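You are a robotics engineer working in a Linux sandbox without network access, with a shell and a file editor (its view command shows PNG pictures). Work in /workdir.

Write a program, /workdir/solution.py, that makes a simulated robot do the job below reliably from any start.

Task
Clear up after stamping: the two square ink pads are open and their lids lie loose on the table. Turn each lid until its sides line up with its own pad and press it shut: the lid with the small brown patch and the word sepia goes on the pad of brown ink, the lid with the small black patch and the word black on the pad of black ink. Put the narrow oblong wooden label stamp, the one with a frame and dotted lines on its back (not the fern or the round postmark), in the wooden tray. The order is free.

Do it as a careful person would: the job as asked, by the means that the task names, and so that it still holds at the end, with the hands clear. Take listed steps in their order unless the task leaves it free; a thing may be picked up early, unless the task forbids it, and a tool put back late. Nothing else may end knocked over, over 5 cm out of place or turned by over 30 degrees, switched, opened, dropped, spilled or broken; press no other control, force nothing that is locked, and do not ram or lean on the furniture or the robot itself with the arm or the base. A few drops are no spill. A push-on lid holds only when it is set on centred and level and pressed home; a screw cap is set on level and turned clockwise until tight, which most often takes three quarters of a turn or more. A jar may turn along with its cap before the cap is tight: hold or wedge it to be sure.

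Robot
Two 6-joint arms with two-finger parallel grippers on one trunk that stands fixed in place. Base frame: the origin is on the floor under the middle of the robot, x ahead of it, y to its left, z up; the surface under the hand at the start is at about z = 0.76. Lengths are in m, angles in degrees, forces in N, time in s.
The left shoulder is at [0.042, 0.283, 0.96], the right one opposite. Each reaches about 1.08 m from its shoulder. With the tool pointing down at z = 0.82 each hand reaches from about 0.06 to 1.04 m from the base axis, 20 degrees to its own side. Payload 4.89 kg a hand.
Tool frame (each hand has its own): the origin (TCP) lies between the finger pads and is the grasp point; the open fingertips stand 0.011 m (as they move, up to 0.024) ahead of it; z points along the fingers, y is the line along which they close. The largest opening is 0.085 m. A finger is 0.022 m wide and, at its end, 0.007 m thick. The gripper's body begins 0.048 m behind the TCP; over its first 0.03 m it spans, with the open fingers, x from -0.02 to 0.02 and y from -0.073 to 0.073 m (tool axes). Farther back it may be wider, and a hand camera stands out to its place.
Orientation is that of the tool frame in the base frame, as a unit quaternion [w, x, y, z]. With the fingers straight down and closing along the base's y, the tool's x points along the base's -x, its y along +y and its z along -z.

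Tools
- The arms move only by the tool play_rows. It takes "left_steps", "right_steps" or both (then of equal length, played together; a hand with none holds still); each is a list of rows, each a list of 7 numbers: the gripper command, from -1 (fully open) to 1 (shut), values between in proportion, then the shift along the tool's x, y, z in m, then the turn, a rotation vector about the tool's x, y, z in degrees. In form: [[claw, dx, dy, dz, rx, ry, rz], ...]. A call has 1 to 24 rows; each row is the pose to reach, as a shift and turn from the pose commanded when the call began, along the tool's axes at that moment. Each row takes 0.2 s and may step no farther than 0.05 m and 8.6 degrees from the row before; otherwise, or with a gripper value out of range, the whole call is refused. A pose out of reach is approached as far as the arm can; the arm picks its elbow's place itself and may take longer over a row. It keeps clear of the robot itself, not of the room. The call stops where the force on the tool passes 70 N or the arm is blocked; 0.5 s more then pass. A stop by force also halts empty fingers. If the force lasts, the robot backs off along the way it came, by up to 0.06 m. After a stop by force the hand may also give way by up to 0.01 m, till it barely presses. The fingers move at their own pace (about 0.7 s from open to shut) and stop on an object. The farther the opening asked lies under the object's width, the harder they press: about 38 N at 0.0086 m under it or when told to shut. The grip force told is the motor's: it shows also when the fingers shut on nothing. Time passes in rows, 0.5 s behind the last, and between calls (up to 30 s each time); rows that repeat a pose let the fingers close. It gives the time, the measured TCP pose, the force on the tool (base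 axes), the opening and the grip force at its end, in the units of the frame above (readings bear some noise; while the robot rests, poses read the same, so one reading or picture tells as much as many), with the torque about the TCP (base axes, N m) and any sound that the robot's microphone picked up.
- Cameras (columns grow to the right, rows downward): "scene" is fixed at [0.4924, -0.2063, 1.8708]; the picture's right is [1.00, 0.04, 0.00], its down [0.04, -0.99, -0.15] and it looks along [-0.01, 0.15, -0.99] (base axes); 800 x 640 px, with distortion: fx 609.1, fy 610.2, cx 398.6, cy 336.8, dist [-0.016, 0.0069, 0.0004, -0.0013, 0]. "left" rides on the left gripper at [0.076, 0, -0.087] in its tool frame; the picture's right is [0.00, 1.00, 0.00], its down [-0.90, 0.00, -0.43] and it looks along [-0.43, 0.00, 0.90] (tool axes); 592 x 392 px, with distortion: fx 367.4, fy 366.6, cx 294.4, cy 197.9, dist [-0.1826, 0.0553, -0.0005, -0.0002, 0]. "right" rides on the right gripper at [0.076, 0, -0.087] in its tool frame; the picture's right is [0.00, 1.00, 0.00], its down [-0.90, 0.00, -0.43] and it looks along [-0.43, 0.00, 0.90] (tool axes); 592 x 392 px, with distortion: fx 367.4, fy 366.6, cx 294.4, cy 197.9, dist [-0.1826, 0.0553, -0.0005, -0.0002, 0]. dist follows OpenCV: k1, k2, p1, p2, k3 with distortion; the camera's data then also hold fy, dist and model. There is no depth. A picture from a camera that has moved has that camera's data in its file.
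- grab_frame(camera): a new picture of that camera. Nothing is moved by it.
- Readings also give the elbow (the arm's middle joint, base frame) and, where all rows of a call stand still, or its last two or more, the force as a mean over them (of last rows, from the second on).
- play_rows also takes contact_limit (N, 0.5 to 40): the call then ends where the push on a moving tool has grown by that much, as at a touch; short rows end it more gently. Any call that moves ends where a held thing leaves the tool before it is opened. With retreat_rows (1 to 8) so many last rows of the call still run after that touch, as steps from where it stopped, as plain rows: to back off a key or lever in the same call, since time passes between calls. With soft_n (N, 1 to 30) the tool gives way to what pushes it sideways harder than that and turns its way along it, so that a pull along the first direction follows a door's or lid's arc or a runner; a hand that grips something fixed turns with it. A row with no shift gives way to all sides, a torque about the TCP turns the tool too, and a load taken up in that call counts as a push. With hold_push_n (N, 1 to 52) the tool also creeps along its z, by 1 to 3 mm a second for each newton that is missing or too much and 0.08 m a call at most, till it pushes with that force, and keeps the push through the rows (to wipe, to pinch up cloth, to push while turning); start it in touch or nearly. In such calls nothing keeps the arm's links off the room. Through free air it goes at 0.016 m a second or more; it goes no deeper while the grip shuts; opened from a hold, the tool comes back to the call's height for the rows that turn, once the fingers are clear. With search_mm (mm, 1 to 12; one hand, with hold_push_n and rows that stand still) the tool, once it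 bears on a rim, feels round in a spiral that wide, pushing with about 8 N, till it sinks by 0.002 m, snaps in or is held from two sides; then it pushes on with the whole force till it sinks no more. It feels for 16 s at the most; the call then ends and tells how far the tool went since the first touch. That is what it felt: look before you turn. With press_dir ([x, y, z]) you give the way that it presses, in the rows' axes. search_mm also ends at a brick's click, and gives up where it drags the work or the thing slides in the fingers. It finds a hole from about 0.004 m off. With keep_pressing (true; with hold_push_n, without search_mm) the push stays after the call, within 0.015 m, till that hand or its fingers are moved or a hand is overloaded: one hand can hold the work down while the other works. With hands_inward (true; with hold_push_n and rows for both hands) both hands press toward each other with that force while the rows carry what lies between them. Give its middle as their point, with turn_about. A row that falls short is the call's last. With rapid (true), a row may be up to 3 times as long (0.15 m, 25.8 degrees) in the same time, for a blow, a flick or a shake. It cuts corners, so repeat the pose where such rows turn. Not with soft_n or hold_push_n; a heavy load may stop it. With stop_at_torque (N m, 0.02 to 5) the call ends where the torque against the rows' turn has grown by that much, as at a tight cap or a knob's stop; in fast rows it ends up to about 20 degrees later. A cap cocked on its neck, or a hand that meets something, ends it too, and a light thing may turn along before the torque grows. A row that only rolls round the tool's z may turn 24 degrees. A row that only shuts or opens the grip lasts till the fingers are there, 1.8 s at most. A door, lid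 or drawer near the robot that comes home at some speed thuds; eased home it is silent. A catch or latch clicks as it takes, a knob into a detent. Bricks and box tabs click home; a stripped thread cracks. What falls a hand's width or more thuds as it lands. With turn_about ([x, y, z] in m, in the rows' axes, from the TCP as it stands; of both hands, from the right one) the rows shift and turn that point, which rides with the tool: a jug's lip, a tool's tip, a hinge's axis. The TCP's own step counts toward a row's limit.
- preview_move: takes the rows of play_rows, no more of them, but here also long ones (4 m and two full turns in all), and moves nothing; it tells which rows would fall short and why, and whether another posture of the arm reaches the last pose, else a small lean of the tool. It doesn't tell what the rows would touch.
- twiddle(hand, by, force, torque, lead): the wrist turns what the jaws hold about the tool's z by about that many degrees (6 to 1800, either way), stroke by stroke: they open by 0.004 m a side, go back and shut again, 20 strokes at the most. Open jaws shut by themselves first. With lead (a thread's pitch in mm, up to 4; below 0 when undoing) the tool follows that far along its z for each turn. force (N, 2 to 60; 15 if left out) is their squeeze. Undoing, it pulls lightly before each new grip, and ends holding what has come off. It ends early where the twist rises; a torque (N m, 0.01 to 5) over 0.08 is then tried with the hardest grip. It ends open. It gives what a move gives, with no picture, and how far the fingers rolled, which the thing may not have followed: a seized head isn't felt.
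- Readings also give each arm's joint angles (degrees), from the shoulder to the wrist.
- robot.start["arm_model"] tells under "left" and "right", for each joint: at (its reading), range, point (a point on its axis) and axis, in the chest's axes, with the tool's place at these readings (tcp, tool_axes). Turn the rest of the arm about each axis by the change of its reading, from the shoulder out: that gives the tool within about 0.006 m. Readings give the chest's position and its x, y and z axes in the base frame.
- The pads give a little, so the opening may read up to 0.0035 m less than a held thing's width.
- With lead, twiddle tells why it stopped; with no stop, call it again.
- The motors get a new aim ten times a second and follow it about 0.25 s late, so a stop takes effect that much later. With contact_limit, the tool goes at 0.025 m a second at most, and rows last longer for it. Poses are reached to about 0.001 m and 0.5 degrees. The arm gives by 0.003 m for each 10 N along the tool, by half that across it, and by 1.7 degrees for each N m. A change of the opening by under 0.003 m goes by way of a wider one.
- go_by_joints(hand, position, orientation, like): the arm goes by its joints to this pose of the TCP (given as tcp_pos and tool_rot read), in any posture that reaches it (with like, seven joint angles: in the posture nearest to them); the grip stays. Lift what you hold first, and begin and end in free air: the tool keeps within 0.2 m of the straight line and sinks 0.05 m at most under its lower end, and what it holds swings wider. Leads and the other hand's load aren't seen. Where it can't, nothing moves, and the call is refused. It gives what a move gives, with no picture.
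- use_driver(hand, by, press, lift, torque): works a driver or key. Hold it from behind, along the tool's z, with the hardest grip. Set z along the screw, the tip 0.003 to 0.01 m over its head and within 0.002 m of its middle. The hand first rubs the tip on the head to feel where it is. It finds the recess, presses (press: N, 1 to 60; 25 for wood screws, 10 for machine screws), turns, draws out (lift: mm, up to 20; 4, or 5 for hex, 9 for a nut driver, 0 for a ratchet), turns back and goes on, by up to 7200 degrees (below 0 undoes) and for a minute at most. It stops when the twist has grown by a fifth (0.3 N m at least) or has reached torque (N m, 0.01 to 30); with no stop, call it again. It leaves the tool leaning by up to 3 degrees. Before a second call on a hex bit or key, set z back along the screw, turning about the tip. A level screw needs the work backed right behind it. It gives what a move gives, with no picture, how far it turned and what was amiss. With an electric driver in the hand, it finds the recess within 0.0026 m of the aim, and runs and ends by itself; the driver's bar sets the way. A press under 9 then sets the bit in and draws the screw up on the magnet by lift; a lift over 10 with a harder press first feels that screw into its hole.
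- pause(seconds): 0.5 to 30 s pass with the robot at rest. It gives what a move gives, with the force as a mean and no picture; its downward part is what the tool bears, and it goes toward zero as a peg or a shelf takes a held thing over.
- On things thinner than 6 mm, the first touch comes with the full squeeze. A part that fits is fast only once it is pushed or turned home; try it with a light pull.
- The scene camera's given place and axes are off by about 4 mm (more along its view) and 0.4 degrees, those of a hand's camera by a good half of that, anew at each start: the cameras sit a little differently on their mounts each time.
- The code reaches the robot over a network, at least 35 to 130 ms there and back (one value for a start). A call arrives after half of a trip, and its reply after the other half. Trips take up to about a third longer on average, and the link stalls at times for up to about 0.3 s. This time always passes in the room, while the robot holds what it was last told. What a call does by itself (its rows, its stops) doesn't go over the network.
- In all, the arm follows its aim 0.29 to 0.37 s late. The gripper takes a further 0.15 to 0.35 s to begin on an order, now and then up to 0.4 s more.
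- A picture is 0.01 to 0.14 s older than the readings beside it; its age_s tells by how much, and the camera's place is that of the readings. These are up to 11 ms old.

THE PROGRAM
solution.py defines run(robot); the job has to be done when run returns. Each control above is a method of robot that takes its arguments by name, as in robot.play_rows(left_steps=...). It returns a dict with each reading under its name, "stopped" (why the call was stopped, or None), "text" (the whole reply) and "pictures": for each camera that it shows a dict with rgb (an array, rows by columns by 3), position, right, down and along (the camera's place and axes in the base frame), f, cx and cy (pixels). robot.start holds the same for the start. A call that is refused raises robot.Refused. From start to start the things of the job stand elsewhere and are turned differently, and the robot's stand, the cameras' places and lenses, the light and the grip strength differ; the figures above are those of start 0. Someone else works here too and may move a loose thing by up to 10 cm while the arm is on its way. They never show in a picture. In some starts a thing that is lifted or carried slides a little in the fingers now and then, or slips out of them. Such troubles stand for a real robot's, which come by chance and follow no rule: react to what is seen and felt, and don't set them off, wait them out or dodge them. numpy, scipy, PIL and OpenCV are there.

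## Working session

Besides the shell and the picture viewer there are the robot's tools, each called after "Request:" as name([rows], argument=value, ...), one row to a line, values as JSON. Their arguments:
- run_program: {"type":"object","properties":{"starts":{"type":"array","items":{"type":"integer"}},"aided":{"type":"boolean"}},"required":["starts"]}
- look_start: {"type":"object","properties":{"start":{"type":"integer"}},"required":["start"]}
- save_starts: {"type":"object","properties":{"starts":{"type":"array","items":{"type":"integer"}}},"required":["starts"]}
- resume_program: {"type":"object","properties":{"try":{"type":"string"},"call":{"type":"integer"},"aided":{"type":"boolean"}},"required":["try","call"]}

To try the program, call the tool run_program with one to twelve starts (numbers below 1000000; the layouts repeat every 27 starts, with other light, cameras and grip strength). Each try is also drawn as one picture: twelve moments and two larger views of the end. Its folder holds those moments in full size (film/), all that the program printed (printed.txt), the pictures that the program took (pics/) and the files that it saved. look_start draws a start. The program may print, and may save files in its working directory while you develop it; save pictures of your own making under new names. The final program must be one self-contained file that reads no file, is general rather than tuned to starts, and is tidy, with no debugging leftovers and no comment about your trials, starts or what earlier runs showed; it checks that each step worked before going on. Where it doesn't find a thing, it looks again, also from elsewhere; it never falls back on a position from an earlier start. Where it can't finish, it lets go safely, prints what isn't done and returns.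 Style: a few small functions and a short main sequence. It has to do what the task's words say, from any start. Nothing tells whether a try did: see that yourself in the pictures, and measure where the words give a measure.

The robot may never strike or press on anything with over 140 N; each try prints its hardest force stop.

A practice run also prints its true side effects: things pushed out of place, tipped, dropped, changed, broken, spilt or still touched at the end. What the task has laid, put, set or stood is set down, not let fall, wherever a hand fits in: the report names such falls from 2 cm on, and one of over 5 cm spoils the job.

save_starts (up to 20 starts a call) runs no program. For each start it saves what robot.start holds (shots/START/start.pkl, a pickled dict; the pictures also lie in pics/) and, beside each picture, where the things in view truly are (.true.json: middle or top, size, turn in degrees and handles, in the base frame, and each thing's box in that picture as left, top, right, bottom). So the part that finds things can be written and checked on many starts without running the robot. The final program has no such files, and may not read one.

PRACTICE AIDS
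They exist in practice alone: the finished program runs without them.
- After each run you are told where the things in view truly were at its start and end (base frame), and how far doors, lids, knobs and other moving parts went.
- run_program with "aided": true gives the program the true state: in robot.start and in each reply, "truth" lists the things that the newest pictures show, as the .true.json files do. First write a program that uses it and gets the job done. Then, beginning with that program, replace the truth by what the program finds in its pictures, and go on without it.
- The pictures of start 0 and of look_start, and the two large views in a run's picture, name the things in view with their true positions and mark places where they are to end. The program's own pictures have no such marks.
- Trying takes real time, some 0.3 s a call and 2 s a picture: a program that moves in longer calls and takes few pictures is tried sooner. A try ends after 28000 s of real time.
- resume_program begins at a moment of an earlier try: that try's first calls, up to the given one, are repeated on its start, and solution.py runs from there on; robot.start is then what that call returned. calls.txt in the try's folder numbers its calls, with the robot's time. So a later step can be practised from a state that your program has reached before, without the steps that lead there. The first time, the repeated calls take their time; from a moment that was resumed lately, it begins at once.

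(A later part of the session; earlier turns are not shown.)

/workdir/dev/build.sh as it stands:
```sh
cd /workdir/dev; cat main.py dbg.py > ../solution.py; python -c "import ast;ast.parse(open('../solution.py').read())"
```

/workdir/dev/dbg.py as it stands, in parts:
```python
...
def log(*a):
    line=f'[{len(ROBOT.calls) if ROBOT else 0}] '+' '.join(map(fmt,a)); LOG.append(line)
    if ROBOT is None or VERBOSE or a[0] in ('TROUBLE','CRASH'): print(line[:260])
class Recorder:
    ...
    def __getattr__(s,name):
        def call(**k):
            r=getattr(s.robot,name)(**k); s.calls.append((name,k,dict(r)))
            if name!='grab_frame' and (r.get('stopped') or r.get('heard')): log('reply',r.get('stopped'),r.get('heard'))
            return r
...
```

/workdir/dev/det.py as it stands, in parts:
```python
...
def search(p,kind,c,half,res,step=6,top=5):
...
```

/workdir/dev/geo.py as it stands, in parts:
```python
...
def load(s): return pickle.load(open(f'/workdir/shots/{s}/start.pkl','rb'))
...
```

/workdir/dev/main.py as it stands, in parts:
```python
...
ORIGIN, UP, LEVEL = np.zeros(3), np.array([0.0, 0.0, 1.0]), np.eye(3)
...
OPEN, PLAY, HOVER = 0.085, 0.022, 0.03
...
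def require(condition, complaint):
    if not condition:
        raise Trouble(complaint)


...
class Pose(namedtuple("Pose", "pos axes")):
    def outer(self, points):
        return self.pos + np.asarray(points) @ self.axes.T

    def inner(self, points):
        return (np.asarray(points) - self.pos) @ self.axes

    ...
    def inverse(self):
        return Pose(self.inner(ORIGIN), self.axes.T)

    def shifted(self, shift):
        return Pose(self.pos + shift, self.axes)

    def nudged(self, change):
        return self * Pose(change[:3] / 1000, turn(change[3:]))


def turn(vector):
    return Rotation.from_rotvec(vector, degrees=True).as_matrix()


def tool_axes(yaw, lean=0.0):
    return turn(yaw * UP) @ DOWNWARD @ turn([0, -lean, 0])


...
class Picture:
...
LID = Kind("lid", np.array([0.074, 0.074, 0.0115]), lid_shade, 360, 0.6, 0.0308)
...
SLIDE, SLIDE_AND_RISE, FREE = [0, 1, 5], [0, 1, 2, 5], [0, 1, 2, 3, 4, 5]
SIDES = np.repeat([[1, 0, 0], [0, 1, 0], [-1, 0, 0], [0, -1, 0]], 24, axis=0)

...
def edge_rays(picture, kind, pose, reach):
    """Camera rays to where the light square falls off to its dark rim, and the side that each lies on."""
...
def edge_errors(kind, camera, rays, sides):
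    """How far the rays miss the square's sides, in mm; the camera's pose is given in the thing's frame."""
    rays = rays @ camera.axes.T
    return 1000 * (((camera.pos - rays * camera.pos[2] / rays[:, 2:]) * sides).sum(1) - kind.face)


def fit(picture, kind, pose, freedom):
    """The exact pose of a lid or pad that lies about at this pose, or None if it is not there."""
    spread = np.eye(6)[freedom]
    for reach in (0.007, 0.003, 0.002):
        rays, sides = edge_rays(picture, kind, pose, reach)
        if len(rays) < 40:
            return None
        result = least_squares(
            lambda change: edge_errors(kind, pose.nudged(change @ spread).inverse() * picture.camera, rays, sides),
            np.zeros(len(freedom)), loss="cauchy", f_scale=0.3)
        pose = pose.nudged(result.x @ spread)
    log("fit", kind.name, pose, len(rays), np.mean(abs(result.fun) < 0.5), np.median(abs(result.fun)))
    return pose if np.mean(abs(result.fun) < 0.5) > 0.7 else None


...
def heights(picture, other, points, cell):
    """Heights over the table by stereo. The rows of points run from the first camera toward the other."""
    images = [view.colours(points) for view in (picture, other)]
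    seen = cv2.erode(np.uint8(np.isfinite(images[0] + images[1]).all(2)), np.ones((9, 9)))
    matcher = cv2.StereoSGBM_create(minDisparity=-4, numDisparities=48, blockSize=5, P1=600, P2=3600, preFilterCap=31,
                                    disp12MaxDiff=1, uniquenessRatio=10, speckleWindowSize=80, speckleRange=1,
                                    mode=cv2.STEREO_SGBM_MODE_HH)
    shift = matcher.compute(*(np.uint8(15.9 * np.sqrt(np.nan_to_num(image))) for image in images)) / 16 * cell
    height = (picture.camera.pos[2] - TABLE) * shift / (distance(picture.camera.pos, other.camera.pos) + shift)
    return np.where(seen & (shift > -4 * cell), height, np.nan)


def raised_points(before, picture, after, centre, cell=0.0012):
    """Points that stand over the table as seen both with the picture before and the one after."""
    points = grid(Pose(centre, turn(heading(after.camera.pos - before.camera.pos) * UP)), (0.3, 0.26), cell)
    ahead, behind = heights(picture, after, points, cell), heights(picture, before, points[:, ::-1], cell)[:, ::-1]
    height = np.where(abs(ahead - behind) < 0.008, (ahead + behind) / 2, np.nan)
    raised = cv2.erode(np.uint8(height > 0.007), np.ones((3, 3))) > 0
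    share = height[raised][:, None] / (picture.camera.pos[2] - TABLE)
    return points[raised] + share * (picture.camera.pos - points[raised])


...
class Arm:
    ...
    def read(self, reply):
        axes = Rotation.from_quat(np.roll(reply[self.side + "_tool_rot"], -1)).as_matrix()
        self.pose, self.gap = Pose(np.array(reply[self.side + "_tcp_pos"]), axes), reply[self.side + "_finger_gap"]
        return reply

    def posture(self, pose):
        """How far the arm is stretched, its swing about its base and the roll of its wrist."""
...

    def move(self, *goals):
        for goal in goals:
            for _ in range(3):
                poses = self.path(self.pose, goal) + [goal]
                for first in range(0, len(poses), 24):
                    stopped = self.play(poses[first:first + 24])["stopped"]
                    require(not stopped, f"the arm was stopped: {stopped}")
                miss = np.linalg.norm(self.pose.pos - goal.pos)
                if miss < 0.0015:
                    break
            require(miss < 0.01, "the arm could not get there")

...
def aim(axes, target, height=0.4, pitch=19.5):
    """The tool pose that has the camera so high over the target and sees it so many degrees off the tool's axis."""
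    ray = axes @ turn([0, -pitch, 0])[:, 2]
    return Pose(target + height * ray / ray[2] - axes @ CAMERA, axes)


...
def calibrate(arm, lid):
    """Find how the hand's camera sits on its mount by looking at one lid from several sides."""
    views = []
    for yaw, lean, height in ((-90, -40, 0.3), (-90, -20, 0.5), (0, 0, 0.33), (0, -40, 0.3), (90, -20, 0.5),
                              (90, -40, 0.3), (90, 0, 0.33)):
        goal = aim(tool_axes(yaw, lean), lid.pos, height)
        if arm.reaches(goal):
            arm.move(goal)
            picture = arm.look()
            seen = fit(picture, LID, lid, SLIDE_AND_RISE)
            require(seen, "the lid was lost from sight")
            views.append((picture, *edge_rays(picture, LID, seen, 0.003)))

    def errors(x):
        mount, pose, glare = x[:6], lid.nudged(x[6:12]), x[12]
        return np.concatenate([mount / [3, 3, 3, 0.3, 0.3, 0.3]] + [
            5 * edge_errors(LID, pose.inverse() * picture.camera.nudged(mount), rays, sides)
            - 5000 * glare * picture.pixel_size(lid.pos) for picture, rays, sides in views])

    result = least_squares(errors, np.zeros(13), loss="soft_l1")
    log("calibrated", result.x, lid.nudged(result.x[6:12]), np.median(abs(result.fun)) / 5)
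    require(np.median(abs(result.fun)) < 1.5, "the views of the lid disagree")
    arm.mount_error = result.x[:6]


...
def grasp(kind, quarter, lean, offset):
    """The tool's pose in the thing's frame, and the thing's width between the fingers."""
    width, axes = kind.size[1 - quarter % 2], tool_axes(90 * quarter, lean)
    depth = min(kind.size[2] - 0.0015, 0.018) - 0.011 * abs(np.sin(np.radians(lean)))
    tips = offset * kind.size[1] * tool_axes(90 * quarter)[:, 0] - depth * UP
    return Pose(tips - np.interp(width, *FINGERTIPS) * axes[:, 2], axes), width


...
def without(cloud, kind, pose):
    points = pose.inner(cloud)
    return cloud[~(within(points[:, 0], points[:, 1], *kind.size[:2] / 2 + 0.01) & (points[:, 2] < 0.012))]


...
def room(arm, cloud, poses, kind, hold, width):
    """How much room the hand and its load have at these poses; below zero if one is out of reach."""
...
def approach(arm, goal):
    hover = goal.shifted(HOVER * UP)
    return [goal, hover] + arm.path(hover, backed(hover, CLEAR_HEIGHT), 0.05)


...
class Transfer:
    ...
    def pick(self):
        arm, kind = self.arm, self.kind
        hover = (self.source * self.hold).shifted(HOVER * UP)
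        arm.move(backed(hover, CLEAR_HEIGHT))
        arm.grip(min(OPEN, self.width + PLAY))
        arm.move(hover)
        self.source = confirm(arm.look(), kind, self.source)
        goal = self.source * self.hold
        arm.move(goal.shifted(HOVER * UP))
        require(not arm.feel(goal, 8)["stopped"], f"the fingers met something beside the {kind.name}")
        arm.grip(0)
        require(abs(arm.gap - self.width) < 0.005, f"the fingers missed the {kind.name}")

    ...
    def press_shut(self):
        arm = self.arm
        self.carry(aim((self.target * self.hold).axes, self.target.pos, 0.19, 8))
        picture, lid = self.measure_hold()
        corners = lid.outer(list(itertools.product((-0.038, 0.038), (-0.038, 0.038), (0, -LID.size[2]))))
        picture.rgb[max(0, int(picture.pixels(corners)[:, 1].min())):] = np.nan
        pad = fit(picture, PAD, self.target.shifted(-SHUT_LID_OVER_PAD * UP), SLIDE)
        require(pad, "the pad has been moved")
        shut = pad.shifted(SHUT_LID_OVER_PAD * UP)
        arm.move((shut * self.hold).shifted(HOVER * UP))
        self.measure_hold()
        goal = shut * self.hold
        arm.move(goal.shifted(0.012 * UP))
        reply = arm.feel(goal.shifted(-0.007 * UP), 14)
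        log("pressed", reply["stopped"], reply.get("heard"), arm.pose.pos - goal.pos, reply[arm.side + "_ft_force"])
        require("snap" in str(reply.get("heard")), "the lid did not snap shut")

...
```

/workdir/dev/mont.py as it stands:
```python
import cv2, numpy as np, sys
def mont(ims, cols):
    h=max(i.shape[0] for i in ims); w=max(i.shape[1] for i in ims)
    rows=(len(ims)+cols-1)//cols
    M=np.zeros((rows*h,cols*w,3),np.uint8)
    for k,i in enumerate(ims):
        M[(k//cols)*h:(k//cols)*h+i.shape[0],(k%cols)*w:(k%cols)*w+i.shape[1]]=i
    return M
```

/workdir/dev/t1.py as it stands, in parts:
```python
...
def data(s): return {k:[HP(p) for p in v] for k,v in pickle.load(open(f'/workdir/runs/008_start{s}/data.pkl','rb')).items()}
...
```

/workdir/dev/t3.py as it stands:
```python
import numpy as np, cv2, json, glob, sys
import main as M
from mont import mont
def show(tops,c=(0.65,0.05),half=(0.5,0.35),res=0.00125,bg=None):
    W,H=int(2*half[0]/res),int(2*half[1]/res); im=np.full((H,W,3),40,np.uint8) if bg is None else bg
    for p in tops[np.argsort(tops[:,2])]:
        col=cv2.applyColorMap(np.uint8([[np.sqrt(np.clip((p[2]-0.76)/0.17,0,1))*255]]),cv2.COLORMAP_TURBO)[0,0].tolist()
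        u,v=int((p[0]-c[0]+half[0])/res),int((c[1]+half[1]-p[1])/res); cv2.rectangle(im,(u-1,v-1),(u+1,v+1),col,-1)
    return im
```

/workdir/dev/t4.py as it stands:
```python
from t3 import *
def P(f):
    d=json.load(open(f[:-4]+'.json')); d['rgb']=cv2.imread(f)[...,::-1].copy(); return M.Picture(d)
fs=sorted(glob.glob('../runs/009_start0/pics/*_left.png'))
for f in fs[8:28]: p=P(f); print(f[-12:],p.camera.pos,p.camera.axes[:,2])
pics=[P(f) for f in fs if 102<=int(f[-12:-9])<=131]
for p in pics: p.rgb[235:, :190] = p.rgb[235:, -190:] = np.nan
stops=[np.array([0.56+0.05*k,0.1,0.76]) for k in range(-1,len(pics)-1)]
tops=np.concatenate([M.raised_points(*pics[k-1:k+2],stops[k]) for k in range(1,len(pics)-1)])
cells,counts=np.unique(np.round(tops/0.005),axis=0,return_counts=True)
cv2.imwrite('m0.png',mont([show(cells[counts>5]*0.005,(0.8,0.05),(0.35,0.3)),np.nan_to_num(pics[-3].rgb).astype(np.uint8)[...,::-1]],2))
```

View /workdir/dev/m0.png

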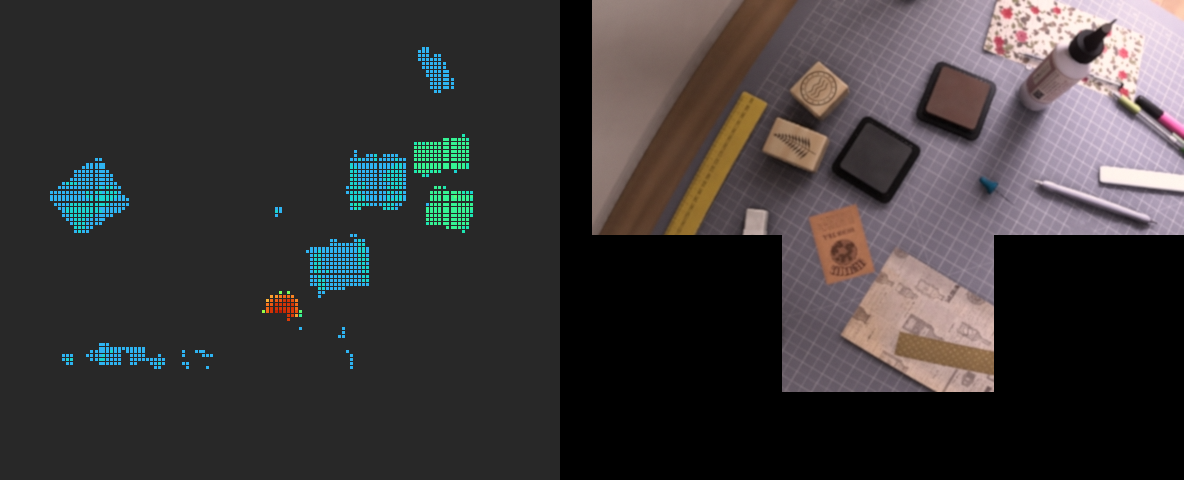

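```bash
cd /workdir/dev; cat >> t4.py <<'E'
import pickle, itertools
class R: start=pickle.load(open('../shots/0/start.pkl','rb'))
arm=M.Arm(R,'left'); tops=cells[counts>5]*0.005
tg=M.Pose(np.array([0.9192,0.1175,0.779]),M.turn(-2*M.UP)); tops=M.without(tops,M.LID,tg)
cloud=np.concatenate([(tops - drop * M.UP)[tops[:, 2] - drop > M.TABLE] for drop in np.arange(0, 0.2, 0.02)])
for q in range(4):
    print(q,end=': ')
    for lean in range(-40,31,5):
        g=M.grasp(M.LID,q,lean,0); ap=M.approach(arm,tg*g[0]); ps=np.array([arm.posture(p) for p in ap])
        print(f'{lean}:{M.room(arm,cloud,ap,M.LID,*g)*1000:.0f}({ps[:,0].max():.2f},{abs(ps[:,2]).max():.0f})',end=' ')
    print()
for s in range(0,40,8):
    st=pickle.load(open(f'../shots/{s}/start.pkl','rb')); R.start=st
    for side in ('left','right'):
        a=M.Arm(R,side); print(s,side,a.pose.inner(st['pictures'][side]['position']).round(4),end=' | ')
    print()
E
python t4.py | tail -9
```

```text
0: -40:-1000(1.16,6) -35:-1000(1.12,6) -30:-1000(1.08,7) -25:-1000(1.04,7) -20:-1000(1.00,8) -15:-1000(0.96,8) -10:-1000(0.92,8) -5:-1000(0.88,9) 0:-1000(0.85,9) 5:-1000(0.81,9) 10:14(0.77,10) 15:14(0.74,10) 20:14(0.72,10) 25:14(0.71,10) 30:14(0.69,10) 
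1: -40:1(0.80,88) -35:2(0.80,89) -30:2(0.80,91) -25:2(0.80,92) -20:-1000(0.81,94) -15:-1000(0.82,95) -10:-1000(0.83,96) -5:-1000(0.84,98) 0:-1000(0.85,99) 5:-1000(0.86,101) 10:-1000(0.87,104) 15:-1000(0.88,106) 20:-1000(0.90,109) 25:-1000(0.92,112) 30:-1000(0.93,115) 
2: -40:-1000(0.67,172) -35:-1000(0.68,171) -30:-1000(0.69,171) -25:-1000(0.71,171) -20:-1000(0.72,171) -15:-1000(0.74,171) -10:-1000(0.77,171) -5:-1000(0.81,171) 0:-1000(0.85,171) 5:-1000(0.88,171) 10:-1000(0.92,172) 15:-1000(0.96,172) 20:-1000(1.00,173) 25:-1000(1.04,173) 30:-1000(1.08,174) 
3: -40:-1000(0.98,66) -35:-1000(0.95,69) -30:-1000(0.93,71) -25:-1000(0.92,73) -20:-1000(0.90,75) -15:-1000(0.88,77) -10:-1000(0.87,78) -5:-1000(0.86,80) 0:-1000(0.85,81) 5:-1000(0.84,83) 10:-1000(0.83,86) 15:-1000(0.82,88) 20:-1000(0.81,91) 25:2(0.80,94) 30:2(0.80,97) 
0 left [ 0.0753  0.0011 -0.0876] | 0 right [ 0.076   0.0008 -0.0869] | 
8 left [ 0.0765  0.0001 -0.0874] | 8 right [ 0.076  -0.0005 -0.0871] | 
16 left [ 0.0745 -0.0001 -0.0877] | 16 right [ 0.0754  0.0004 -0.087 ] | 
24 left [ 0.0764  0.0012 -0.0876] | 24 right [ 0.0765  0.0001 -0.0869] | 
32 left [ 0.0759  0.0013 -0.0875] | 32 right [ 0.0763  0.0006 -0.0872] | 
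```

```bash
cd /workdir/dev; python - <<'E'
s=open('main.py').read()
s=s.replace('''    def move(self, *goals):
        for goal in goals:
            for _ in range(3):''','''    def move(self, *goals, tolerance=0.006):
        for goal in goals:
            for _ in range(3):''').replace('''                if miss < 0.0015:
                    break
''','''                if miss < tolerance:
                    break
                log("miss", miss, goal, self.pose, self.posture(goal))
''')
s=s.replace('''        arm.move(goal.shifted(HOVER * UP))
        require(not arm.feel''','''        arm.move(goal.shifted(HOVER * UP), tolerance=0.0015)
        require(not arm.feel''')
s=s.replace("arm.move(goal.shifted(0.012 * UP))","arm.move(goal.shifted(0.012 * UP), tolerance=0.0015)")
s=s.replace('''    for yaw, lean, height in ((-90, -40, 0.3), (-90, -20, 0.5), (0, 0, 0.33), (0, -40, 0.3), (90, -20, 0.5),
                              (90, -40, 0.3), (90, 0, 0.33)):
        goal = aim(tool_axes(yaw, lean), lid.pos, height)
''','''    for yaw, lean, height, aside in ((-90, -45, 0.34, 0), (-90, -20, 0.5, 0), (-90, 10, 0.28, 0), (0, -10, 0.31, 0.14),
                                     (0, -10, 0.31, -0.14), (90, 10, 0.28, 0), (90, -20, 0.5, 0), (90, -45, 0.34, 0)):
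        goal = aim(tool_axes(yaw, lean), lid.pos, height) * Pose(np.array([0, aside, 0]), LEVEL)
''')
s=s.replace('''            5 * edge_errors(LID, pose.inverse() * picture.camera.nudged(mount), rays, sides)
            - 5000 * glare''','''            edge_errors(LID, pose.inverse() * picture.camera.nudged(mount), rays, sides)
            - 1000 * glare''').replace("np.median(abs(result.fun)) / 5)","np.median(abs(result.fun)))").replace("np.median(abs(result.fun)) < 1.5","np.median(abs(result.fun)) < 0.3")
s=s.replace("    raised = cv2.erode(np.uint8(height > 0.007)","    height -= np.nanmedian(height) - 0.001\n    raised = cv2.erode(np.uint8(height > 0.007)")
open('main.py','w').write(s)
E
sh build.sh
```

```text
(no output)
```

Request:
run_program(starts=[0,2,21,22])

```text
start 0: the program ran to its end; ended at 412 s after 264 calls; force stops 0; side effects: none; picture: runs/010_start0/film.png
truly, at the start (base frame, m): label rubber stamp middle [0.332, -0.13, 0.772], turned 1.0 degrees; paper tray top [0.355, -0.319, 0.764], turned -142.0 degrees; ink pad middle [0.919, 0.118, 0.769], turned -92.0 degrees; ink pad middle [0.875, 0.013, 0.769], turned 98.0 degrees; heat tool power key middle [0.648, -0.38, 0.805], slid to -0.0 (shut 0.0, open 0.002); music paper slip middle [0.585, -0.19, 0.763]; dotted paper strip middle [0.669, 0.241, 0.763]; heat tool middle [0.656, -0.38, 0.782], turned 180.0 degrees; ink pad lid middle [0.56, 0.1, 0.768], turned -55.0 degrees; felt pen middle [0.602, -0.106, 0.77], turned 87.0 degrees; catalogue page middle [0.741, 0.249, 0.763]; pen cap middle [0.666, -0.11, 0.768], turned 87.0 degrees; mechanical pencil middle [0.648, -0.095, 0.768], turned -5.0 degrees; scoring stylus middle [0.676, 0.031, 0.767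], turned -167.0 degrees; bone folder middle [0.614, -0.035, 0.765], turned -155.0 degrees; ink pad lid middle [0.4, 0.07, 0.766], turned -125.0 degrees
truly, at the end (base frame, m): label rubber stamp middle [0.357, -0.322, 0.776], turned 126.0 degrees; paper tray top [0.355, -0.319, 0.764], turned -142.0 degrees; ink pad middle [0.919, 0.118, 0.769], turned -91.0 degrees; ink pad middle [0.874, 0.013, 0.769], turned 98.0 degrees; heat tool power key middle [0.648, -0.38, 0.805], slid to -0.0 (shut 0.0, open 0.002); wooden tray middle [0.355, -0.319, 0.771], turned -142.0 degrees; mug middle [0.6, -0.56, 0.807], turned 110.0 degrees; heat tool middle [0.656, -0.38, 0.782], turned 180.0 degrees; floral pocket blank middle [0.6, 0.585, 0.762]; music paper slip middle [0.585, -0.19, 0.763]; dotted paper strip middle [0.669, 0.241, 0.763]
truly, parts that move: heat tool power key slides from 0 (shut) to 2 (open) mm: -0 at the start, -0 to -0 on the way, -0 at the end; binder clip jaw turns from 0 (shut) to 30 (open) degrees: -0 at the start, -0 to -0 on the way, -0 at the end
[117] TROUBLE the arm could not get there
[120] TROUBLE the arm could not get there
[123] TROUBLE the arm could not get there
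[165] TROUBLE the pad was not found
[206] TROUBLE the pad was not found
Not done: shutting the pad of black ink (the pad was not found).

start 2: the program ran to its end; ended at 403 s after 258 calls; force stops 0; side effects: none; picture: runs/010_start2/film.png
truly, at the start (base frame, m): label rubber stamp middle [0.352, -0.026, 0.772], turned -71.0 degrees; paper tray top [0.333, -0.478, 0.764], turned 17.0 degrees; ink pad middle [0.851, 0.14, 0.769], turned -8.0 degrees; ink pad middle [0.823, 0.032, 0.769], turned -177.0 degrees; dotted paper strip middle [0.619, 0.291, 0.763]; glue stopper pin middle [0.737, 0.133, 0.771], turned -102.0 degrees; scoring stylus middle [0.626, 0.081, 0.767], turned -167.0 degrees; catalogue page middle [0.691, 0.299, 0.763]; heat tool power key middle [0.598, -0.33, 0.805], slid to -0.0 (shut 0.0, open 0.002); ink pad lid middle [0.51, 0.15, 0.768], turned -55.0 degrees; glue bottle middle [0.75, 0.007, 0.845], turned -90.0 degrees; heat tool middle [0.606, -0.33, 0.782], turned 180.0 degrees; music paper slip middle [0.535, -0.14, 0.763]; bone folder middle [0.564, 0.015, 0.765], turned -155.0 degrees; kraft trade card middle [0.854, 0.267, 0.763]; felt pen middle [0.552, -0.056, 0.77], turned 87.0 degrees
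truly, at the end (base frame, m): label rubber stamp middle [0.35, -0.527, 0.776], turned -72.0 degrees; paper tray top [0.333, -0.478, 0.764], turned 17.0 degrees; ink pad middle [0.851, 0.14, 0.769], turned -8.0 degrees; ink pad middle [0.822, 0.031, 0.769], turned -177.0 degrees; mug middle [0.55, -0.51, 0.807], turned 110.0 degrees; heat tool power key middle [0.598, -0.33, 0.805], slid to -0.0 (shut 0.0, open 0.002); wooden tray middle [0.333, -0.478, 0.771], turned 17.0 degrees; heat tool middle [0.606, -0.33, 0.782], turned 180.0 degrees; dotted paper strip middle [0.619, 0.291, 0.763]; floral pocket blank middle [0.55, 0.635, 0.762]; catalogue page middle [0.691, 0.299, 0.763]; music paper slip middle [0.535, -0.14, 0.763]
truly, parts that move: heat tool power key slides from 0 (shut) to 2 (open) mm: -0 at the start, -0 to -0 on the way, -0 at the end
[34] TROUBLE there is no room for the hand at the label stamp or where it goes
[204] TROUBLE the arm was stopped: stopped in row 10 (left hand): the held thing left the tool; the commanded pose is now the measured one

start 21: the program ran to its end; ended at 276 s after 170 calls; force stops 0; side effects: none; picture: runs/010_start21/film.png
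truly, at the start (base frame, m): label rubber stamp middle [0.404, -0.211, 0.772], turned -158.0 degrees; paper tray top [0.335, -0.347, 0.764], turned -80.0 degrees; ink pad middle [0.901, 0.166, 0.769], turned 132.0 degrees; ink pad middle [0.881, 0.042, 0.769], turned -81.0 degrees; dotted paper strip middle [0.669, 0.291, 0.763]; ink pad lid middle [0.56, 0.15, 0.768], turned -55.0 degrees; catalogue page middle [0.741, 0.299, 0.763]; scoring stylus middle [0.676, 0.081, 0.767], turned -167.0 degrees; glue stopper pin middle [0.787, 0.133, 0.771], turned -102.0 degrees; heat tool power key middle [0.648, -0.33, 0.805], slid to -0.0 (shut 0.0, open 0.002); music paper slip middle [0.585, -0.14, 0.763]; glue bottle middle [0.8, 0.007, 0.845], turned -90.0 degrees; bone folder middle [0.614, 0.015, 0.765], turned -155.0 degrees; heat tool middle [0.656, -0.33, 0.782], turned 180.0 degrees; felt pen middle [0.602, -0.056, 0.77], turned 87.0 degrees; kraft trade card middle [0.904, 0.267, 0.763]
truly, at the end (base frame, m): label rubber stamp middle [0.34, -0.35, 0.776], turned -171.0 degrees; paper tray top [0.335, -0.347, 0.764], turned -80.0 degrees; ink pad middle [0.901, 0.166, 0.769], turned 132.0 degrees; ink pad middle [0.881, 0.041, 0.769], turned -81.0 degrees; mug middle [0.6, -0.51, 0.807], turned 110.0 degrees; wooden tray middle [0.335, -0.347, 0.771], turned -80.0 degrees; heat tool power key middle [0.648, -0.33, 0.805], slid to -0.0 (shut 0.0, open 0.002); heat tool middle [0.656, -0.33, 0.782], turned 180.0 degrees; dotted paper strip middle [0.669, 0.291, 0.763]; floral pocket blank middle [0.6, 0.635, 0.762]
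truly, parts that move: heat tool power key slides from 0 (shut) to 2 (open) mm: -0 at the start, -0 to -0 on the way, -0 at the end

start 22: the program ran to its end; ended at 837 s after 507 calls; force stops 0; side effects: none; picture: runs/010_start22/film.png
truly, at the start (base frame, m): label rubber stamp middle [0.4, -0.078, 0.772], turned -82.0 degrees; paper tray top [0.343, -0.449, 0.764], turned -92.0 degrees; ink pad middle [0.84, 0.166, 0.769], turned -121.0 degrees; ink pad middle [0.834, 0.034, 0.769], turned -179.0 degrees; music paper slip middle [0.535, -0.14, 0.763]; catalogue page middle [0.691, 0.299, 0.763]; dotted paper strip middle [0.619, 0.291, 0.763]; heat tool power key middle [0.598, -0.33, 0.805], slid to -0.0 (shut 0.0, open 0.002); felt pen middle [0.552, -0.056, 0.77], turned 87.0 degrees; pen cap middle [0.616, -0.06, 0.768], turned 87.0 degrees; mechanical pencil middle [0.599, -0.045, 0.768], turned -5.0 degrees; heat tool middle [0.606, -0.33, 0.782], turned 180.0 degrees; bone folder middle [0.564, 0.015, 0.765], turned -155.0 degrees; kraft trade card middle [0.854, 0.267, 0.763]; glue stopper pin middle [0.737, 0.133, 0.771], turned -102.0 degrees; clear ballpoint pen middle [0.723, -0.048, 0.766], turned 15.0 degrees
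truly, at the end (base frame, m): label rubber stamp middle [0.346, -0.453, 0.776], turned 177.0 degrees; paper tray top [0.343, -0.449, 0.764], turned -92.0 degrees; ink pad middle [0.84, 0.166, 0.769], turned -121.0 degrees; ink pad middle [0.835, 0.033, 0.769], turned -179.0 degrees; mug middle [0.55, -0.51, 0.807], turned 110.0 degrees; heat tool power key middle [0.598, -0.33, 0.805], slid to -0.0 (shut 0.0, open 0.002); wooden tray middle [0.343, -0.449, 0.771], turned -92.0 degrees; heat tool middle [0.606, -0.33, 0.782], turned 180.0 degrees; dotted paper strip middle [0.619, 0.291, 0.763]; floral pocket blank middle [0.55, 0.635, 0.762]; catalogue page middle [0.691, 0.299, 0.763]; ink pad lid middle [0.511, 0.147, 0.768], turned -55.0 degrees; music paper slip middle [0.535, -0.14, 0.763]
truly, parts that move: heat tool power key slides from 0 (shut) to 2 (open) mm: -0 at the start, -0 to -0 on the way, -0 at the end; binder clip jaw turns from 0 (shut) to 30 (open) degrees: -0 at the start, -0 to -0 on the way, -0 at the end
[38] TROUBLE the label stamp has been moved
[158] TROUBLE the pad has been moved
[206] TROUBLE the pad has been moved
[258] TROUBLE the pad has been moved
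[344] TROUBLE the pad has been moved
[392] TROUBLE the pad has been moved
Not done: shutting the pad of black ink (the pad has been moved).
[451] TROUBLE the pad has been moved
```

```bash
cd /workdir; grep -E "miss|calibrated" runs/010_start0/log.txt | head -14 | cut -c1-200; echo; grep -vE "^\S+ (fit|ink|match)" runs/010_start2/log.txt | cut -c1-170 | sed 's/stopped in row \([0-9]*\).*tool got/STOP\1/' | grep -v reply; echo; grep -E "confirm|plan|fit pad|calibrated" runs/010_start22/log.txt | head -14 | cut -c1-200; grep end runs/010*/log.txt
```

```text
[65] calibrated [ 2.8826 -1.6507 -1.9955  0.1706 -0.1036  0.1323 -3.671   1.5812 -0.7871  0.1835  0.2116 -0.0949  0.1916] (0.5601 0.1000 0.7738 | -55.0 0.2 0.2) 0.088
[111] miss 0.008 (0.9326 0.1174 0.8163 | 178.5 10.3 179.7) (0.9330 0.1161 0.8080 | 178.5 10.0 179.8) (0.778 -11.305 9.632)
[115] miss 0.059 (0.9070 0.1606 1.0520 | -75.0 -20.0 180.0) (0.9016 0.1272 1.0033 | -159.7 4.1 -180.0) (0.797 -3.128 109.209)
[116] miss 0.056 (0.9070 0.1606 1.0520 | -75.0 -20.0 180.0) (0.8987 0.1300 1.0056 | -154.3 3.3 -179.7) (0.797 -3.128 109.209)
[117] miss 0.055 (0.9070 0.1606 1.0520 | -75.0 -20.0 180.0) (0.8971 0.1321 1.0065 | -151.9 2.6 -179.5) (0.797 -3.128 109.209)
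[118] miss 0.054 (0.9070 0.1606 1.0520 | -75.0 -20.0 180.0) (0.8957 0.1332 1.0074 | -149.2 2.0 -179.2) (0.797 -3.128 109.209)
[119] miss 0.052 (0.9070 0.1606 1.0520 | -75.0 -20.0 180.0) (0.8946 0.1346 1.0082 | -146.6 1.3 -178.9) (0.797 -3.128 109.209)
[120] miss 0.050 (0.9070 0.1606 1.0520 | -75.0 -20.0 180.0) (0.8929 0.1380 1.0099 | -141.4 0.1 -178.6) (0.797 -3.128 109.209)
[121] miss 0.047 (0.9070 0.1606 1.0520 | -75.0 -20.0 180.0) (0.8912 0.1402 1.0122 | -136.3 -1.3 -178.2) (0.797 -3.128 109.209)
[122] miss 0.045 (0.9070 0.1606 1.0520 | -75.0 -20.0 180.0) (0.8902 0.1418 1.0148 | -131.2 -2.6 -177.9) (0.797 -3.128 109.209)
[123] miss 0.042 (0.9070 0.1606 1.0520 | -75.0 -20.0 180.0) (0.8897 0.1449 1.0168 | -126.2 -4.1 -177.8) (0.797 -3.128 109.209)
[124] miss 0.037 (0.9070 0.1606 1.0520 | -75.0 -20.0 180.0) (0.8901 0.1483 1.0210 | -118.3 -6.4 -177.7) (0.797 -3.128 109.209)

[34] TROUBLE there is no room for the hand at the label stamp or where it goes
[64] plan 39 (-5 -0.200 0.009 0.021)
[69] confirm 0.702 (0.3534 -0.0263 0.7850 | 108.0 0.0 0.0)
[72] carry 0.854
[77] set down stopped in row 12 (right hand): the force on the tool changed by as much as was asked; the commanded pose now lies on the row's line, as far along as the to
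[106] calibrated [ 1.013   1.0655 -2.9177  0.1006  0.0662  0.0804 -0.3625  1.6698  1.0787  0.1755  0.2743 -0.1357  0.1456] (0.5098 0.1502 0.7737 | -55.1 0.3 0.2) 0.112
[133] plan 39 (-5 0 0.059 0.025)
[141] carry 0.820
[146] hold change (-0.0004 -0.0000 -0.0002 | 0.1 -0.3 -0.1)
[148] hold change (-0.0000 0.0001 -0.0000 | 0.1 0.0 0.0)
[149] miss 0.002 (0.8513 0.1418 0.7973 | -98.6 -5.3 180.0) (0.8527 0.1424 0.7990 | -98.6 -5.3 179.8) (0.728 -8.637 90.070)
[151] pressed stopped in row 8 (left hand): the force on the tool changed by as much as was asked; the commanded pose now lies on the row's line, as far along as the tool
[189] plan 16 (-15 -0.200 0.016 0.011)
[197] carry 0.820
[204] TROUBLE the arm was stopped: stopped in row 10 (left hand): the held thing left the tool; the commanded pose is now the measured one
[232] plan 24 (-15 -0.200 0.077 0.014)
[239] carry 0.820
[245] hold change (-0.0006 0.0001 -0.0003 | -0.3 -0.2 0.3)
[247] hold change (0.0002 -0.0000 0.0001 | -0.1 -0.1 0.0)
[249] pressed None snap [-0.0011 -0.0002  0.0008] [-0.7, 0.3, 13.2]
[251] miss 0.007 (0.8207 0.0509 0.8177 | -86.9 -15.6 -179.6) (0.8217 0.0495 0.8104 | -86.9 -15.6 -179.6) (0.709 -12.458 106.261)
[258] end 489.586 94.014

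[30] plan 12 (-25 0 0.001 0.015)
[34] confirm 0.236 (0.4070 -0.0817 0.7850 | 0.0 0.0 0.0)
[70] plan 36 (-35 0 0.008 0.015)
[74] confirm 0.632 (0.3999 0.0067 0.7850 | 99.0 0.0 0.0)
[111] calibrated [-0.6735  0.4275 -3.1116  0.0365  0.1852 -0.0107 -0.2604  0.4455  4.35   -0.0463 -0.0671  0.0571 -0.09  ] (0.5099 0.1492 0.7734 | -55.0 -0.1 -0.0) 0.103
[114] fit pad (0.8395 0.1646 0.7745 | 59.3 0.0 0.0) 96 0.708 0.321
[136] plan 39 (-5 0 0.053 0.030)
[149] fit pad (0.8403 0.1654 0.7745 | 59.4 0.0 0.0) 96 0.500 0.370
[160] fit pad (0.8398 0.1648 0.7745 | 59.5 0.0 0.0) 96 0.677 0.310
[160] fit pad (0.8339 0.0324 0.7745 | 1.2 0.0 0.0) 96 0.771 0.302
[163] fit pad (0.8402 0.1646 0.7745 | 59.7 0.0 0.0) 96 0.771 0.266
[185] plan 39 (-5 0 0.058 0.030)
[197] fit pad (0.8403 0.1649 0.7745 | 59.5 0.0 0.0) 96 0.500 0.429
[208] fit pad (0.8401 0.1646 0.7745 | 59.5 0.0 0.0) 96 0.677 0.287
runs/010_start0/log.txt:[264] end 501.839 79.078
runs/010_start2/log.txt:[258] end 489.586 94.014
runs/010_start21/log.txt:[170] end 315.051 52.652
runs/010_start22/log.txt:[507] end 1027.848 162.446
```

```bash
cd /workdir/dev; cat > rp.py <<'E'
"""offline helpers on a recorded run"""
import pickle, numpy as np, cv2, itertools, re
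src=open('/workdir/dev/main.py').read()+open('/workdir/dev/dbg.py').read()
import types
M=types.ModuleType('M'); exec(compile(src,'sol','exec'),M.__dict__)
from mont import mont
np.set_printoptions(precision=4, suppress=True, linewidth=170)
class Rec:
    def __init__(s,name):
        s.start,s.calls=pickle.load(open(f'/workdir/runs/{name}/rec.pkl','rb')); s.log=open(f'/workdir/runs/{name}/log.txt').read()
        m=re.search(r'\[(\d+)\] calibrated \[([^\]]*)\]',s.log); s.cal_at=int(m[1]) if m else 1e9; s.cal=np.array(m[2].split(),float)[:6] if m else np.zeros(6)
    def arm(s,n,side):
        a=M.Arm(s,side)
        for name,k,r in s.calls[:n]:
            if name!='grab_frame': a.read(r)
        if side=='left' and n>s.cal_at: a.mount_error=s.cal
        return a
    def pic(s,n):
        name,k,r=s.calls[n-1]; cam=k['camera']; d=r['pictures'][cam]
        if cam=='scene': return M.Picture(d)
        a=s.arm(n,cam); p=M.Picture(d,a.pose.outer(M.CAMERA)); p.camera=p.camera.nudged(a.mount_error); return p
    def frames(s,a=0,b=10**6): return [i+1 for i,c in enumerate(s.calls) if c[0]=='grab_frame' and a<=i+1<=b]
    def im(s,n):
        im=s.pic(n).data['rgb'][...,::-1].copy(); cv2.putText(im,str(n),(5,22),0,0.8,(0,255,0),2); return im
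def show(tops,c=(0.65,0.05),half=(0.37,0.245),res=0.00125):
    W,H=int(2*half[0]/res),int(2*half[1]/res); im=np.full((H,W,3),40,np.uint8)
    for p in tops[np.argsort(tops[:,2])]:
        col=cv2.applyColorMap(np.uint8([[np.sqrt(np.clip((p[2]-0.76)/0.17,0,1))*255]]),cv2.COLORMAP_TURBO)[0,0].tolist()
        u,v=int((p[0]-c[0]+half[0])/res),int((c[1]+half[1]-p[1])/res); cv2.rectangle(im,(u-1,v-1),(u+1,v+1),col,-1)
    return im
E
cat > t2.py <<'E'
from rp import *
for name in ('010_start0','010_start21'):
    R=Rec(name)
    for side in ('left','right'):
        d=np.array([R.calls[n-1][2]['pictures'][side]['position']-R.arm(n,side).pose.outer(M.CAMERA) for n in R.frames() if R.calls[n-1][1]['camera']==side])*1000
        print(name,side,d.mean(0),d.std(0),abs(d-np.median(d,0)).max(0))
R=Rec('010_start0')
for n in range(114,118): r=R.calls[n-1][2]; print(n,r['left_joint angles'],r['text'][:200].replace('\n',' '))
E
python t2.py
```

```text
010_start0 left [0.6204 1.1464 0.3504] [0.2116 0.2193 0.2404] [0.5522 0.8641 0.777 ]
010_start0 right [-0.1905  0.6579 -0.452 ] [0.1905 0.1773 0.1602] [0.5131 0.3951 0.3716]
010_start21 left [-0.2415 -0.7957  0.1047] [0.1749 0.1995 0.1521] [0.4929 0.5839 0.4368]
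010_start21 right [ 0.1586 -0.297  -0.3497] [0.2003 0.1707 0.1788] [0.3878 0.3582 0.3681]
114 [11.7, 55.5, 0.0, 32.7, 98.2, 91.9, 10.0] time_s: 191.1 left_tcp_pos: [0.8991, 0.1183, 0.9918] left_tool_rot: [0.089, 0.013, 0.996, 0.001] left_ft_force: [-0.1, -0.1, 0.5] left_mean force: [-0.16, -0.46, 0.2] left_ft_torque: [0.0, 0.02, -0.01
115 [11.1, 68.5, 0.0, 3.2, 75.2, 92.2, 31.4] time_s: 192.8 left_tcp_pos: [0.9016, 0.1272, 1.0033] left_tool_rot: [0.035, -0.176, 0.984, 0.006] left_ft_force: [0.6, 0.5, 1.0] left_ft_torque: [0.0, 0.0, 0.01] left_finger_gap: 0.0851 left_grasp_for
116 [10.9, 68.9, 0.0, 2.0, 73.7, 91.7, 36.5] time_s: 193.9 left_tcp_pos: [0.8987, 0.13, 1.0056] left_tool_rot: [0.029, -0.222, 0.975, 0.004] left_ft_force: [0.0, 0.4, 0.1] left_ft_torque: [0.0, -0.03, 0.02] left_finger_gap: 0.0851 left_grasp_for
117 [10.6, 68.6, 0.0, 2.2, 73.2, 91.2, 38.8] time_s: 194.8 left_tcp_pos: [0.8971, 0.1321, 1.0065] left_tool_rot: [0.023, -0.243, 0.97, 0.001] left_ft_force: [0.0, -0.6, -0.3] left_ft_torque: [0.0, -0.01, 0.02] left_finger_gap: 0.0851 left_grasp_
```

```bash
cd /workdir/dev; cat >> rp.py <<'E'
def rescan(R,fr):
    pics=[R.pic(n) for n in fr]
    for p in pics: p.rgb[235:, :190] = p.rgb[235:, -190:] = np.nan
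    a=[R.arm(n,R.calls[n-1][1]['camera']) for n in fr]
    def stop(p,a):
        ray=a.pose.axes@M.turn([0,-19.5,0])[:,2]; return p.camera.pos+ray*(0.76-p.camera.pos[2])/ray[2]
    tops=np.concatenate([M.raised_points(*pics[k-1:k+2],stop(pics[k],a[k])) for k in range(1,len(pics)-1)])
    cells,counts=np.unique(np.round(tops/0.005),axis=0,return_counts=True)
    return cells[counts>5]*0.005
E
cat > t2.py <<'E'
from rp import *
R=Rec('010_start2'); print(R.frames(0,70)); print('\n'.join(l[:120] for l in R.log.split('\n')[:6]))
ims=[show(rescan(R,R.frames(11,34)),(0.4,-0.2),(0.5,0.33),0.0017),R.im(R.frames(11,34)[2])]
R=Rec('010_start22'); print(R.frames(0,70))
ims+=[show(rescan(R,R.frames(10,30)),(0.4,-0.2),(0.5,0.33),0.0017),R.im(R.frames(11,30)[2]),R.im(114),R.im(149)]
cv2.imwrite('m0.png',mont(ims,2))
E
python t2.py
```

```text
[3, 5, 6, 8, 10, 12, 14, 16, 18, 20, 22, 24, 26, 28, 30, 32, 34, 36, 38, 40, 42, 44, 46, 48, 50, 52, 54, 56, 58, 60, 62, 64, 69]
[5] match tray 0.568 (0.3354 -0.4791 0.7900 | 108.0 0.0 0.0)
[8] match label stamp 0.717 (0.3500 -0.0251 0.7850 | 108.0 0.0 0.0)
[34] TROUBLE there is no room for the hand at the label stamp or where it goes
[36] match tray 0.573 (0.3354 -0.4791 0.7900 | 108.0 0.0 0.0)
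[38] match label stamp 0.748 (0.3500 -0.0272 0.7850 | 108.0 0.0 0.0)
[64] plan 39 (-5 -0.200 0.009 0.021)
[3, 5, 6, 8, 10, 12, 14, 16, 18, 20, 22, 24, 26, 28, 30, 34, 40, 42, 44, 46, 48, 50, 52, 54, 56, 58, 60, 62, 64, 66, 68, 70]
```

View /workdir/dev/m0.png

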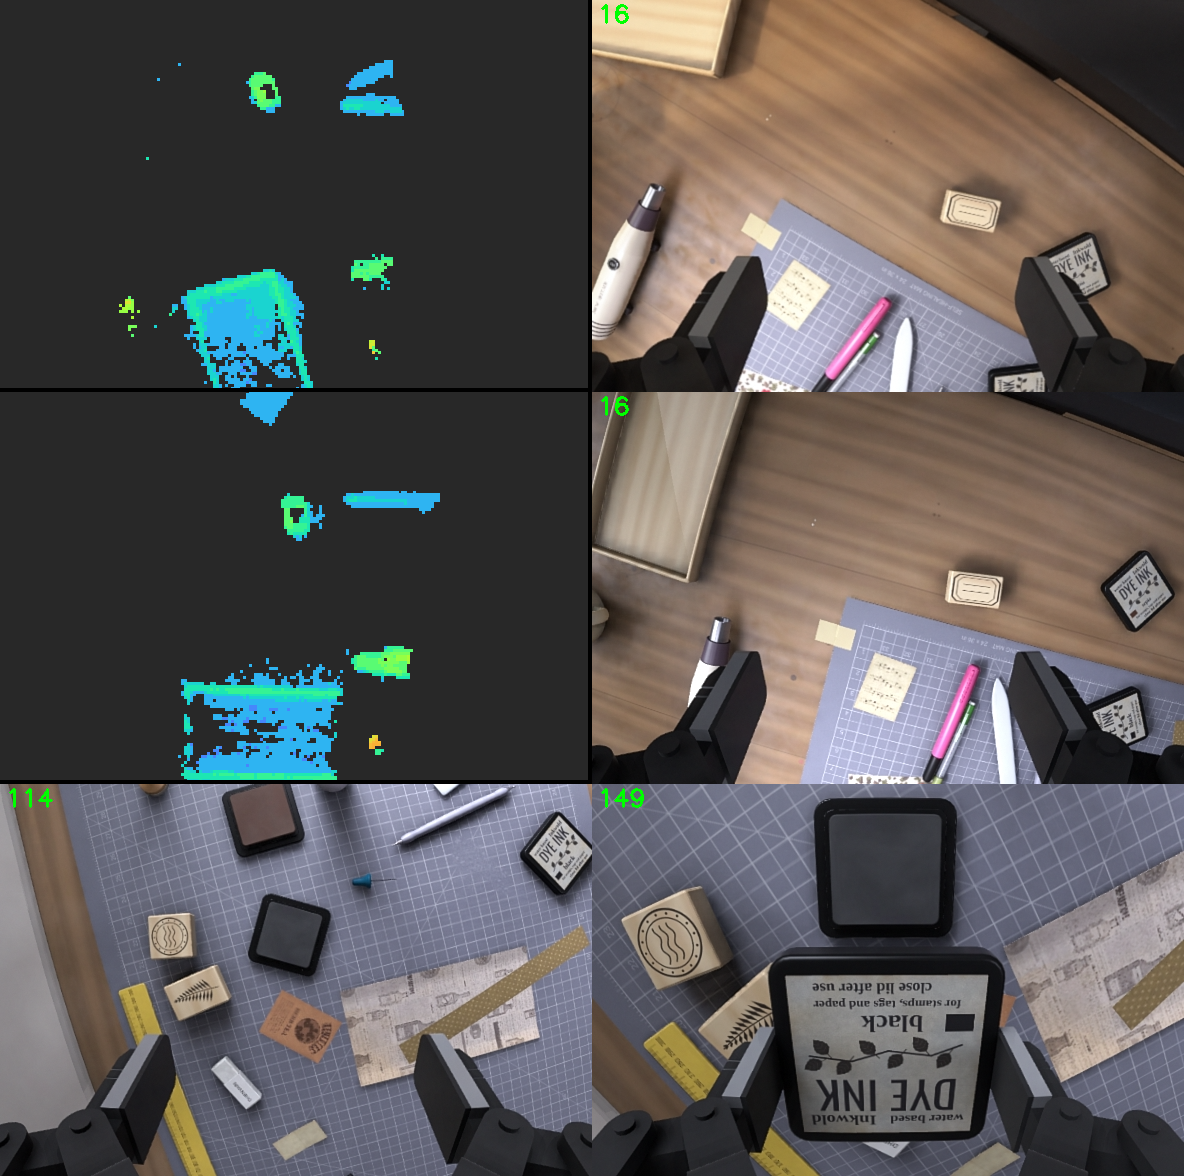

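```bash
cd /workdir/dev; python - <<'E'
s=open('main.py').read()
s=s.replace('''    seen = cv2.erode(np.uint8(np.isfinite(images[0] + images[1]).all(2)), np.ones((9, 9)))
''','''    seen = cv2.erode(np.uint8(np.isfinite(images[0] + images[1]).all(2)), np.ones((9, 9)))
    images = [np.uint8(15.9 * np.sqrt(np.nan_to_num(image))) for image in images]
    textured = cv2.morphologyEx(images[0], cv2.MORPH_GRADIENT, np.ones((5, 5))).max(2) > TEX
''').replace("matcher.compute(*(np.uint8(15.9 * np.sqrt(np.nan_to_num(image))) for image in images))","matcher.compute(*images)").replace("np.where(seen & (shift","np.where(seen & textured & (shift").replace("SIDES = np.repeat","TEX = 15\nSIDES = np.repeat")
open('main.py','w').write(s)
E
cat > t2.py <<'E'
from rp import *
ims=[]
R=Rec('010_start22')
for n,pose in ((114,M.Pose(np.array([0.8395,0.1646,0.7745]),M.turn(59.3*M.UP))),(149,M.Pose(np.array([0.8403,0.1654,0.7745]),M.turn(59.3*M.UP)))):
    p=R.pic(n); rays,sides=M.edge_rays(p,M.PAD,pose,0.003); print(np.median(M.edge_errors(M.PAD,pose.inverse()*p.camera,rays,sides).reshape(4,-1),1))
for M.TEX in (12,20):
    R=Rec('010_start2'); ims+=[show(rescan(R,R.frames(11,34)),(0.4,-0.2),(0.33,0.33),0.0017)]
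    R=Rec('010_start22'); ims+=[show(rescan(R,R.frames(10,30)),(0.4,-0.2),(0.33,0.33),0.0017)]
    ims+=[show(rescan(R,R.frames(117,136)),(0.75,0.1),(0.33,0.33),0.0017)]
cv2.imwrite('m0.png',mont(ims,3))
E
python t2.py
```

```text
[-0.1869 -0.6139 -0.4703 -0.1659]
[-0.639  -0.5924 -0.1033 -0.1677]
```

View /workdir/dev/m0.png

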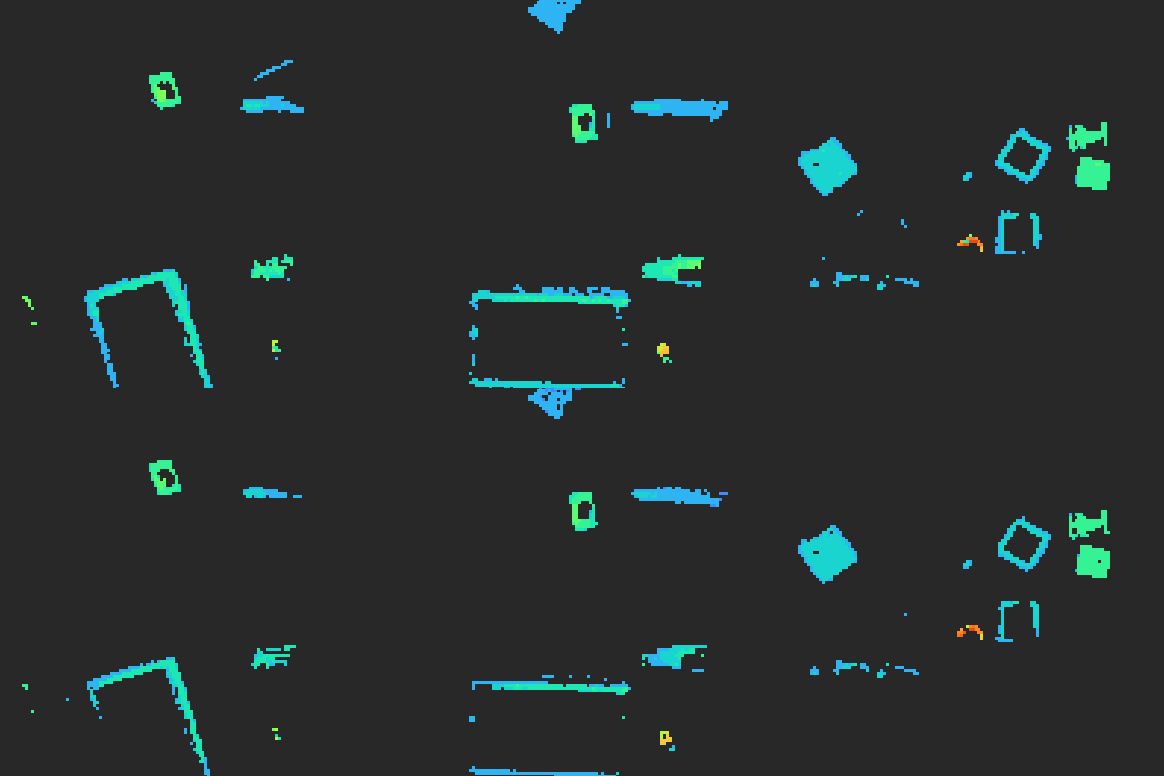

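```bash
cd /workdir/dev; cat > inks.py <<'E'
import re,glob,sys,numpy as np
for f in sorted(glob.glob(f'../runs/{sys.argv[1]}*/log.txt')):
    out={}; white=None
    for l in open(f):
        m=re.match(r'\S+ ink (\w+) \[(.*?)\] \[(.*?)\] \[(.*?)\]',l)
        if m:
            mid,rim,ink=(np.array(m[k].split(),float) for k in (2,3,4)); red=lambda c:2*c[0]/(c[1]+c[2])
            if m[1]=='lid': white=mid; v=red(ink)/red(mid); out.setdefault(('lid',v>1.12),[]).append((v,mid[1],mid[1]/rim[1]))
            else: v=red(ink)/red(white); out.setdefault(('pad',v>1.12),[]).append((v,red(ink)/red(rim),red(ink),mid[1]))
    print(f[8:-8],' '.join(f'{k[0]}{"B" if k[1] else "k"} '+'/'.join(f'{a:.2f}-{b:.2f}' if b<20 else f'{a:.0f}-{b:.0f}' for a,b in zip(np.min(v,0),np.max(v,0))) for k,v in sorted(out.items())))
E
python inks.py 010
```

```text
010_start0 lidk 1.00-1.01/150-172/6.03-7.04 lidB 1.19-1.22/147-160/6.54-6.91 padk 0.96-0.96/0.94-0.94/1.10-1.10/61-61 padB 1.27-1.28/1.25-1.34/1.44-1.45/78-86
010_start2 lidk 0.98-1.00/146-154/6.40-6.90 lidB 1.21-1.23/149-170/5.97-7.06 padk 0.95-0.95/0.93-1.01/1.00-1.00/48-55 padB 1.24-1.26/1.29-1.37/1.33-1.33/71-84
010_start21 lidk 0.98-0.99/157-182/6.33-6.45 lidB 1.20-1.25/170-183/6.46-6.61 padk 0.95-0.95/0.99-0.99/1.03-1.03/64-64 padB 1.24-1.24/1.32-1.32/1.36-1.36/83-83
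010_start22 lidk 0.92-0.94/155-178/7.02-8.20 lidB 1.24-1.29/146-196/7.10-7.91 padk 0.92-0.93/0.99-1.05/0.93-0.93/53-63 padB 1.24-1.25/1.33-1.41/1.25-1.26/67-80
```

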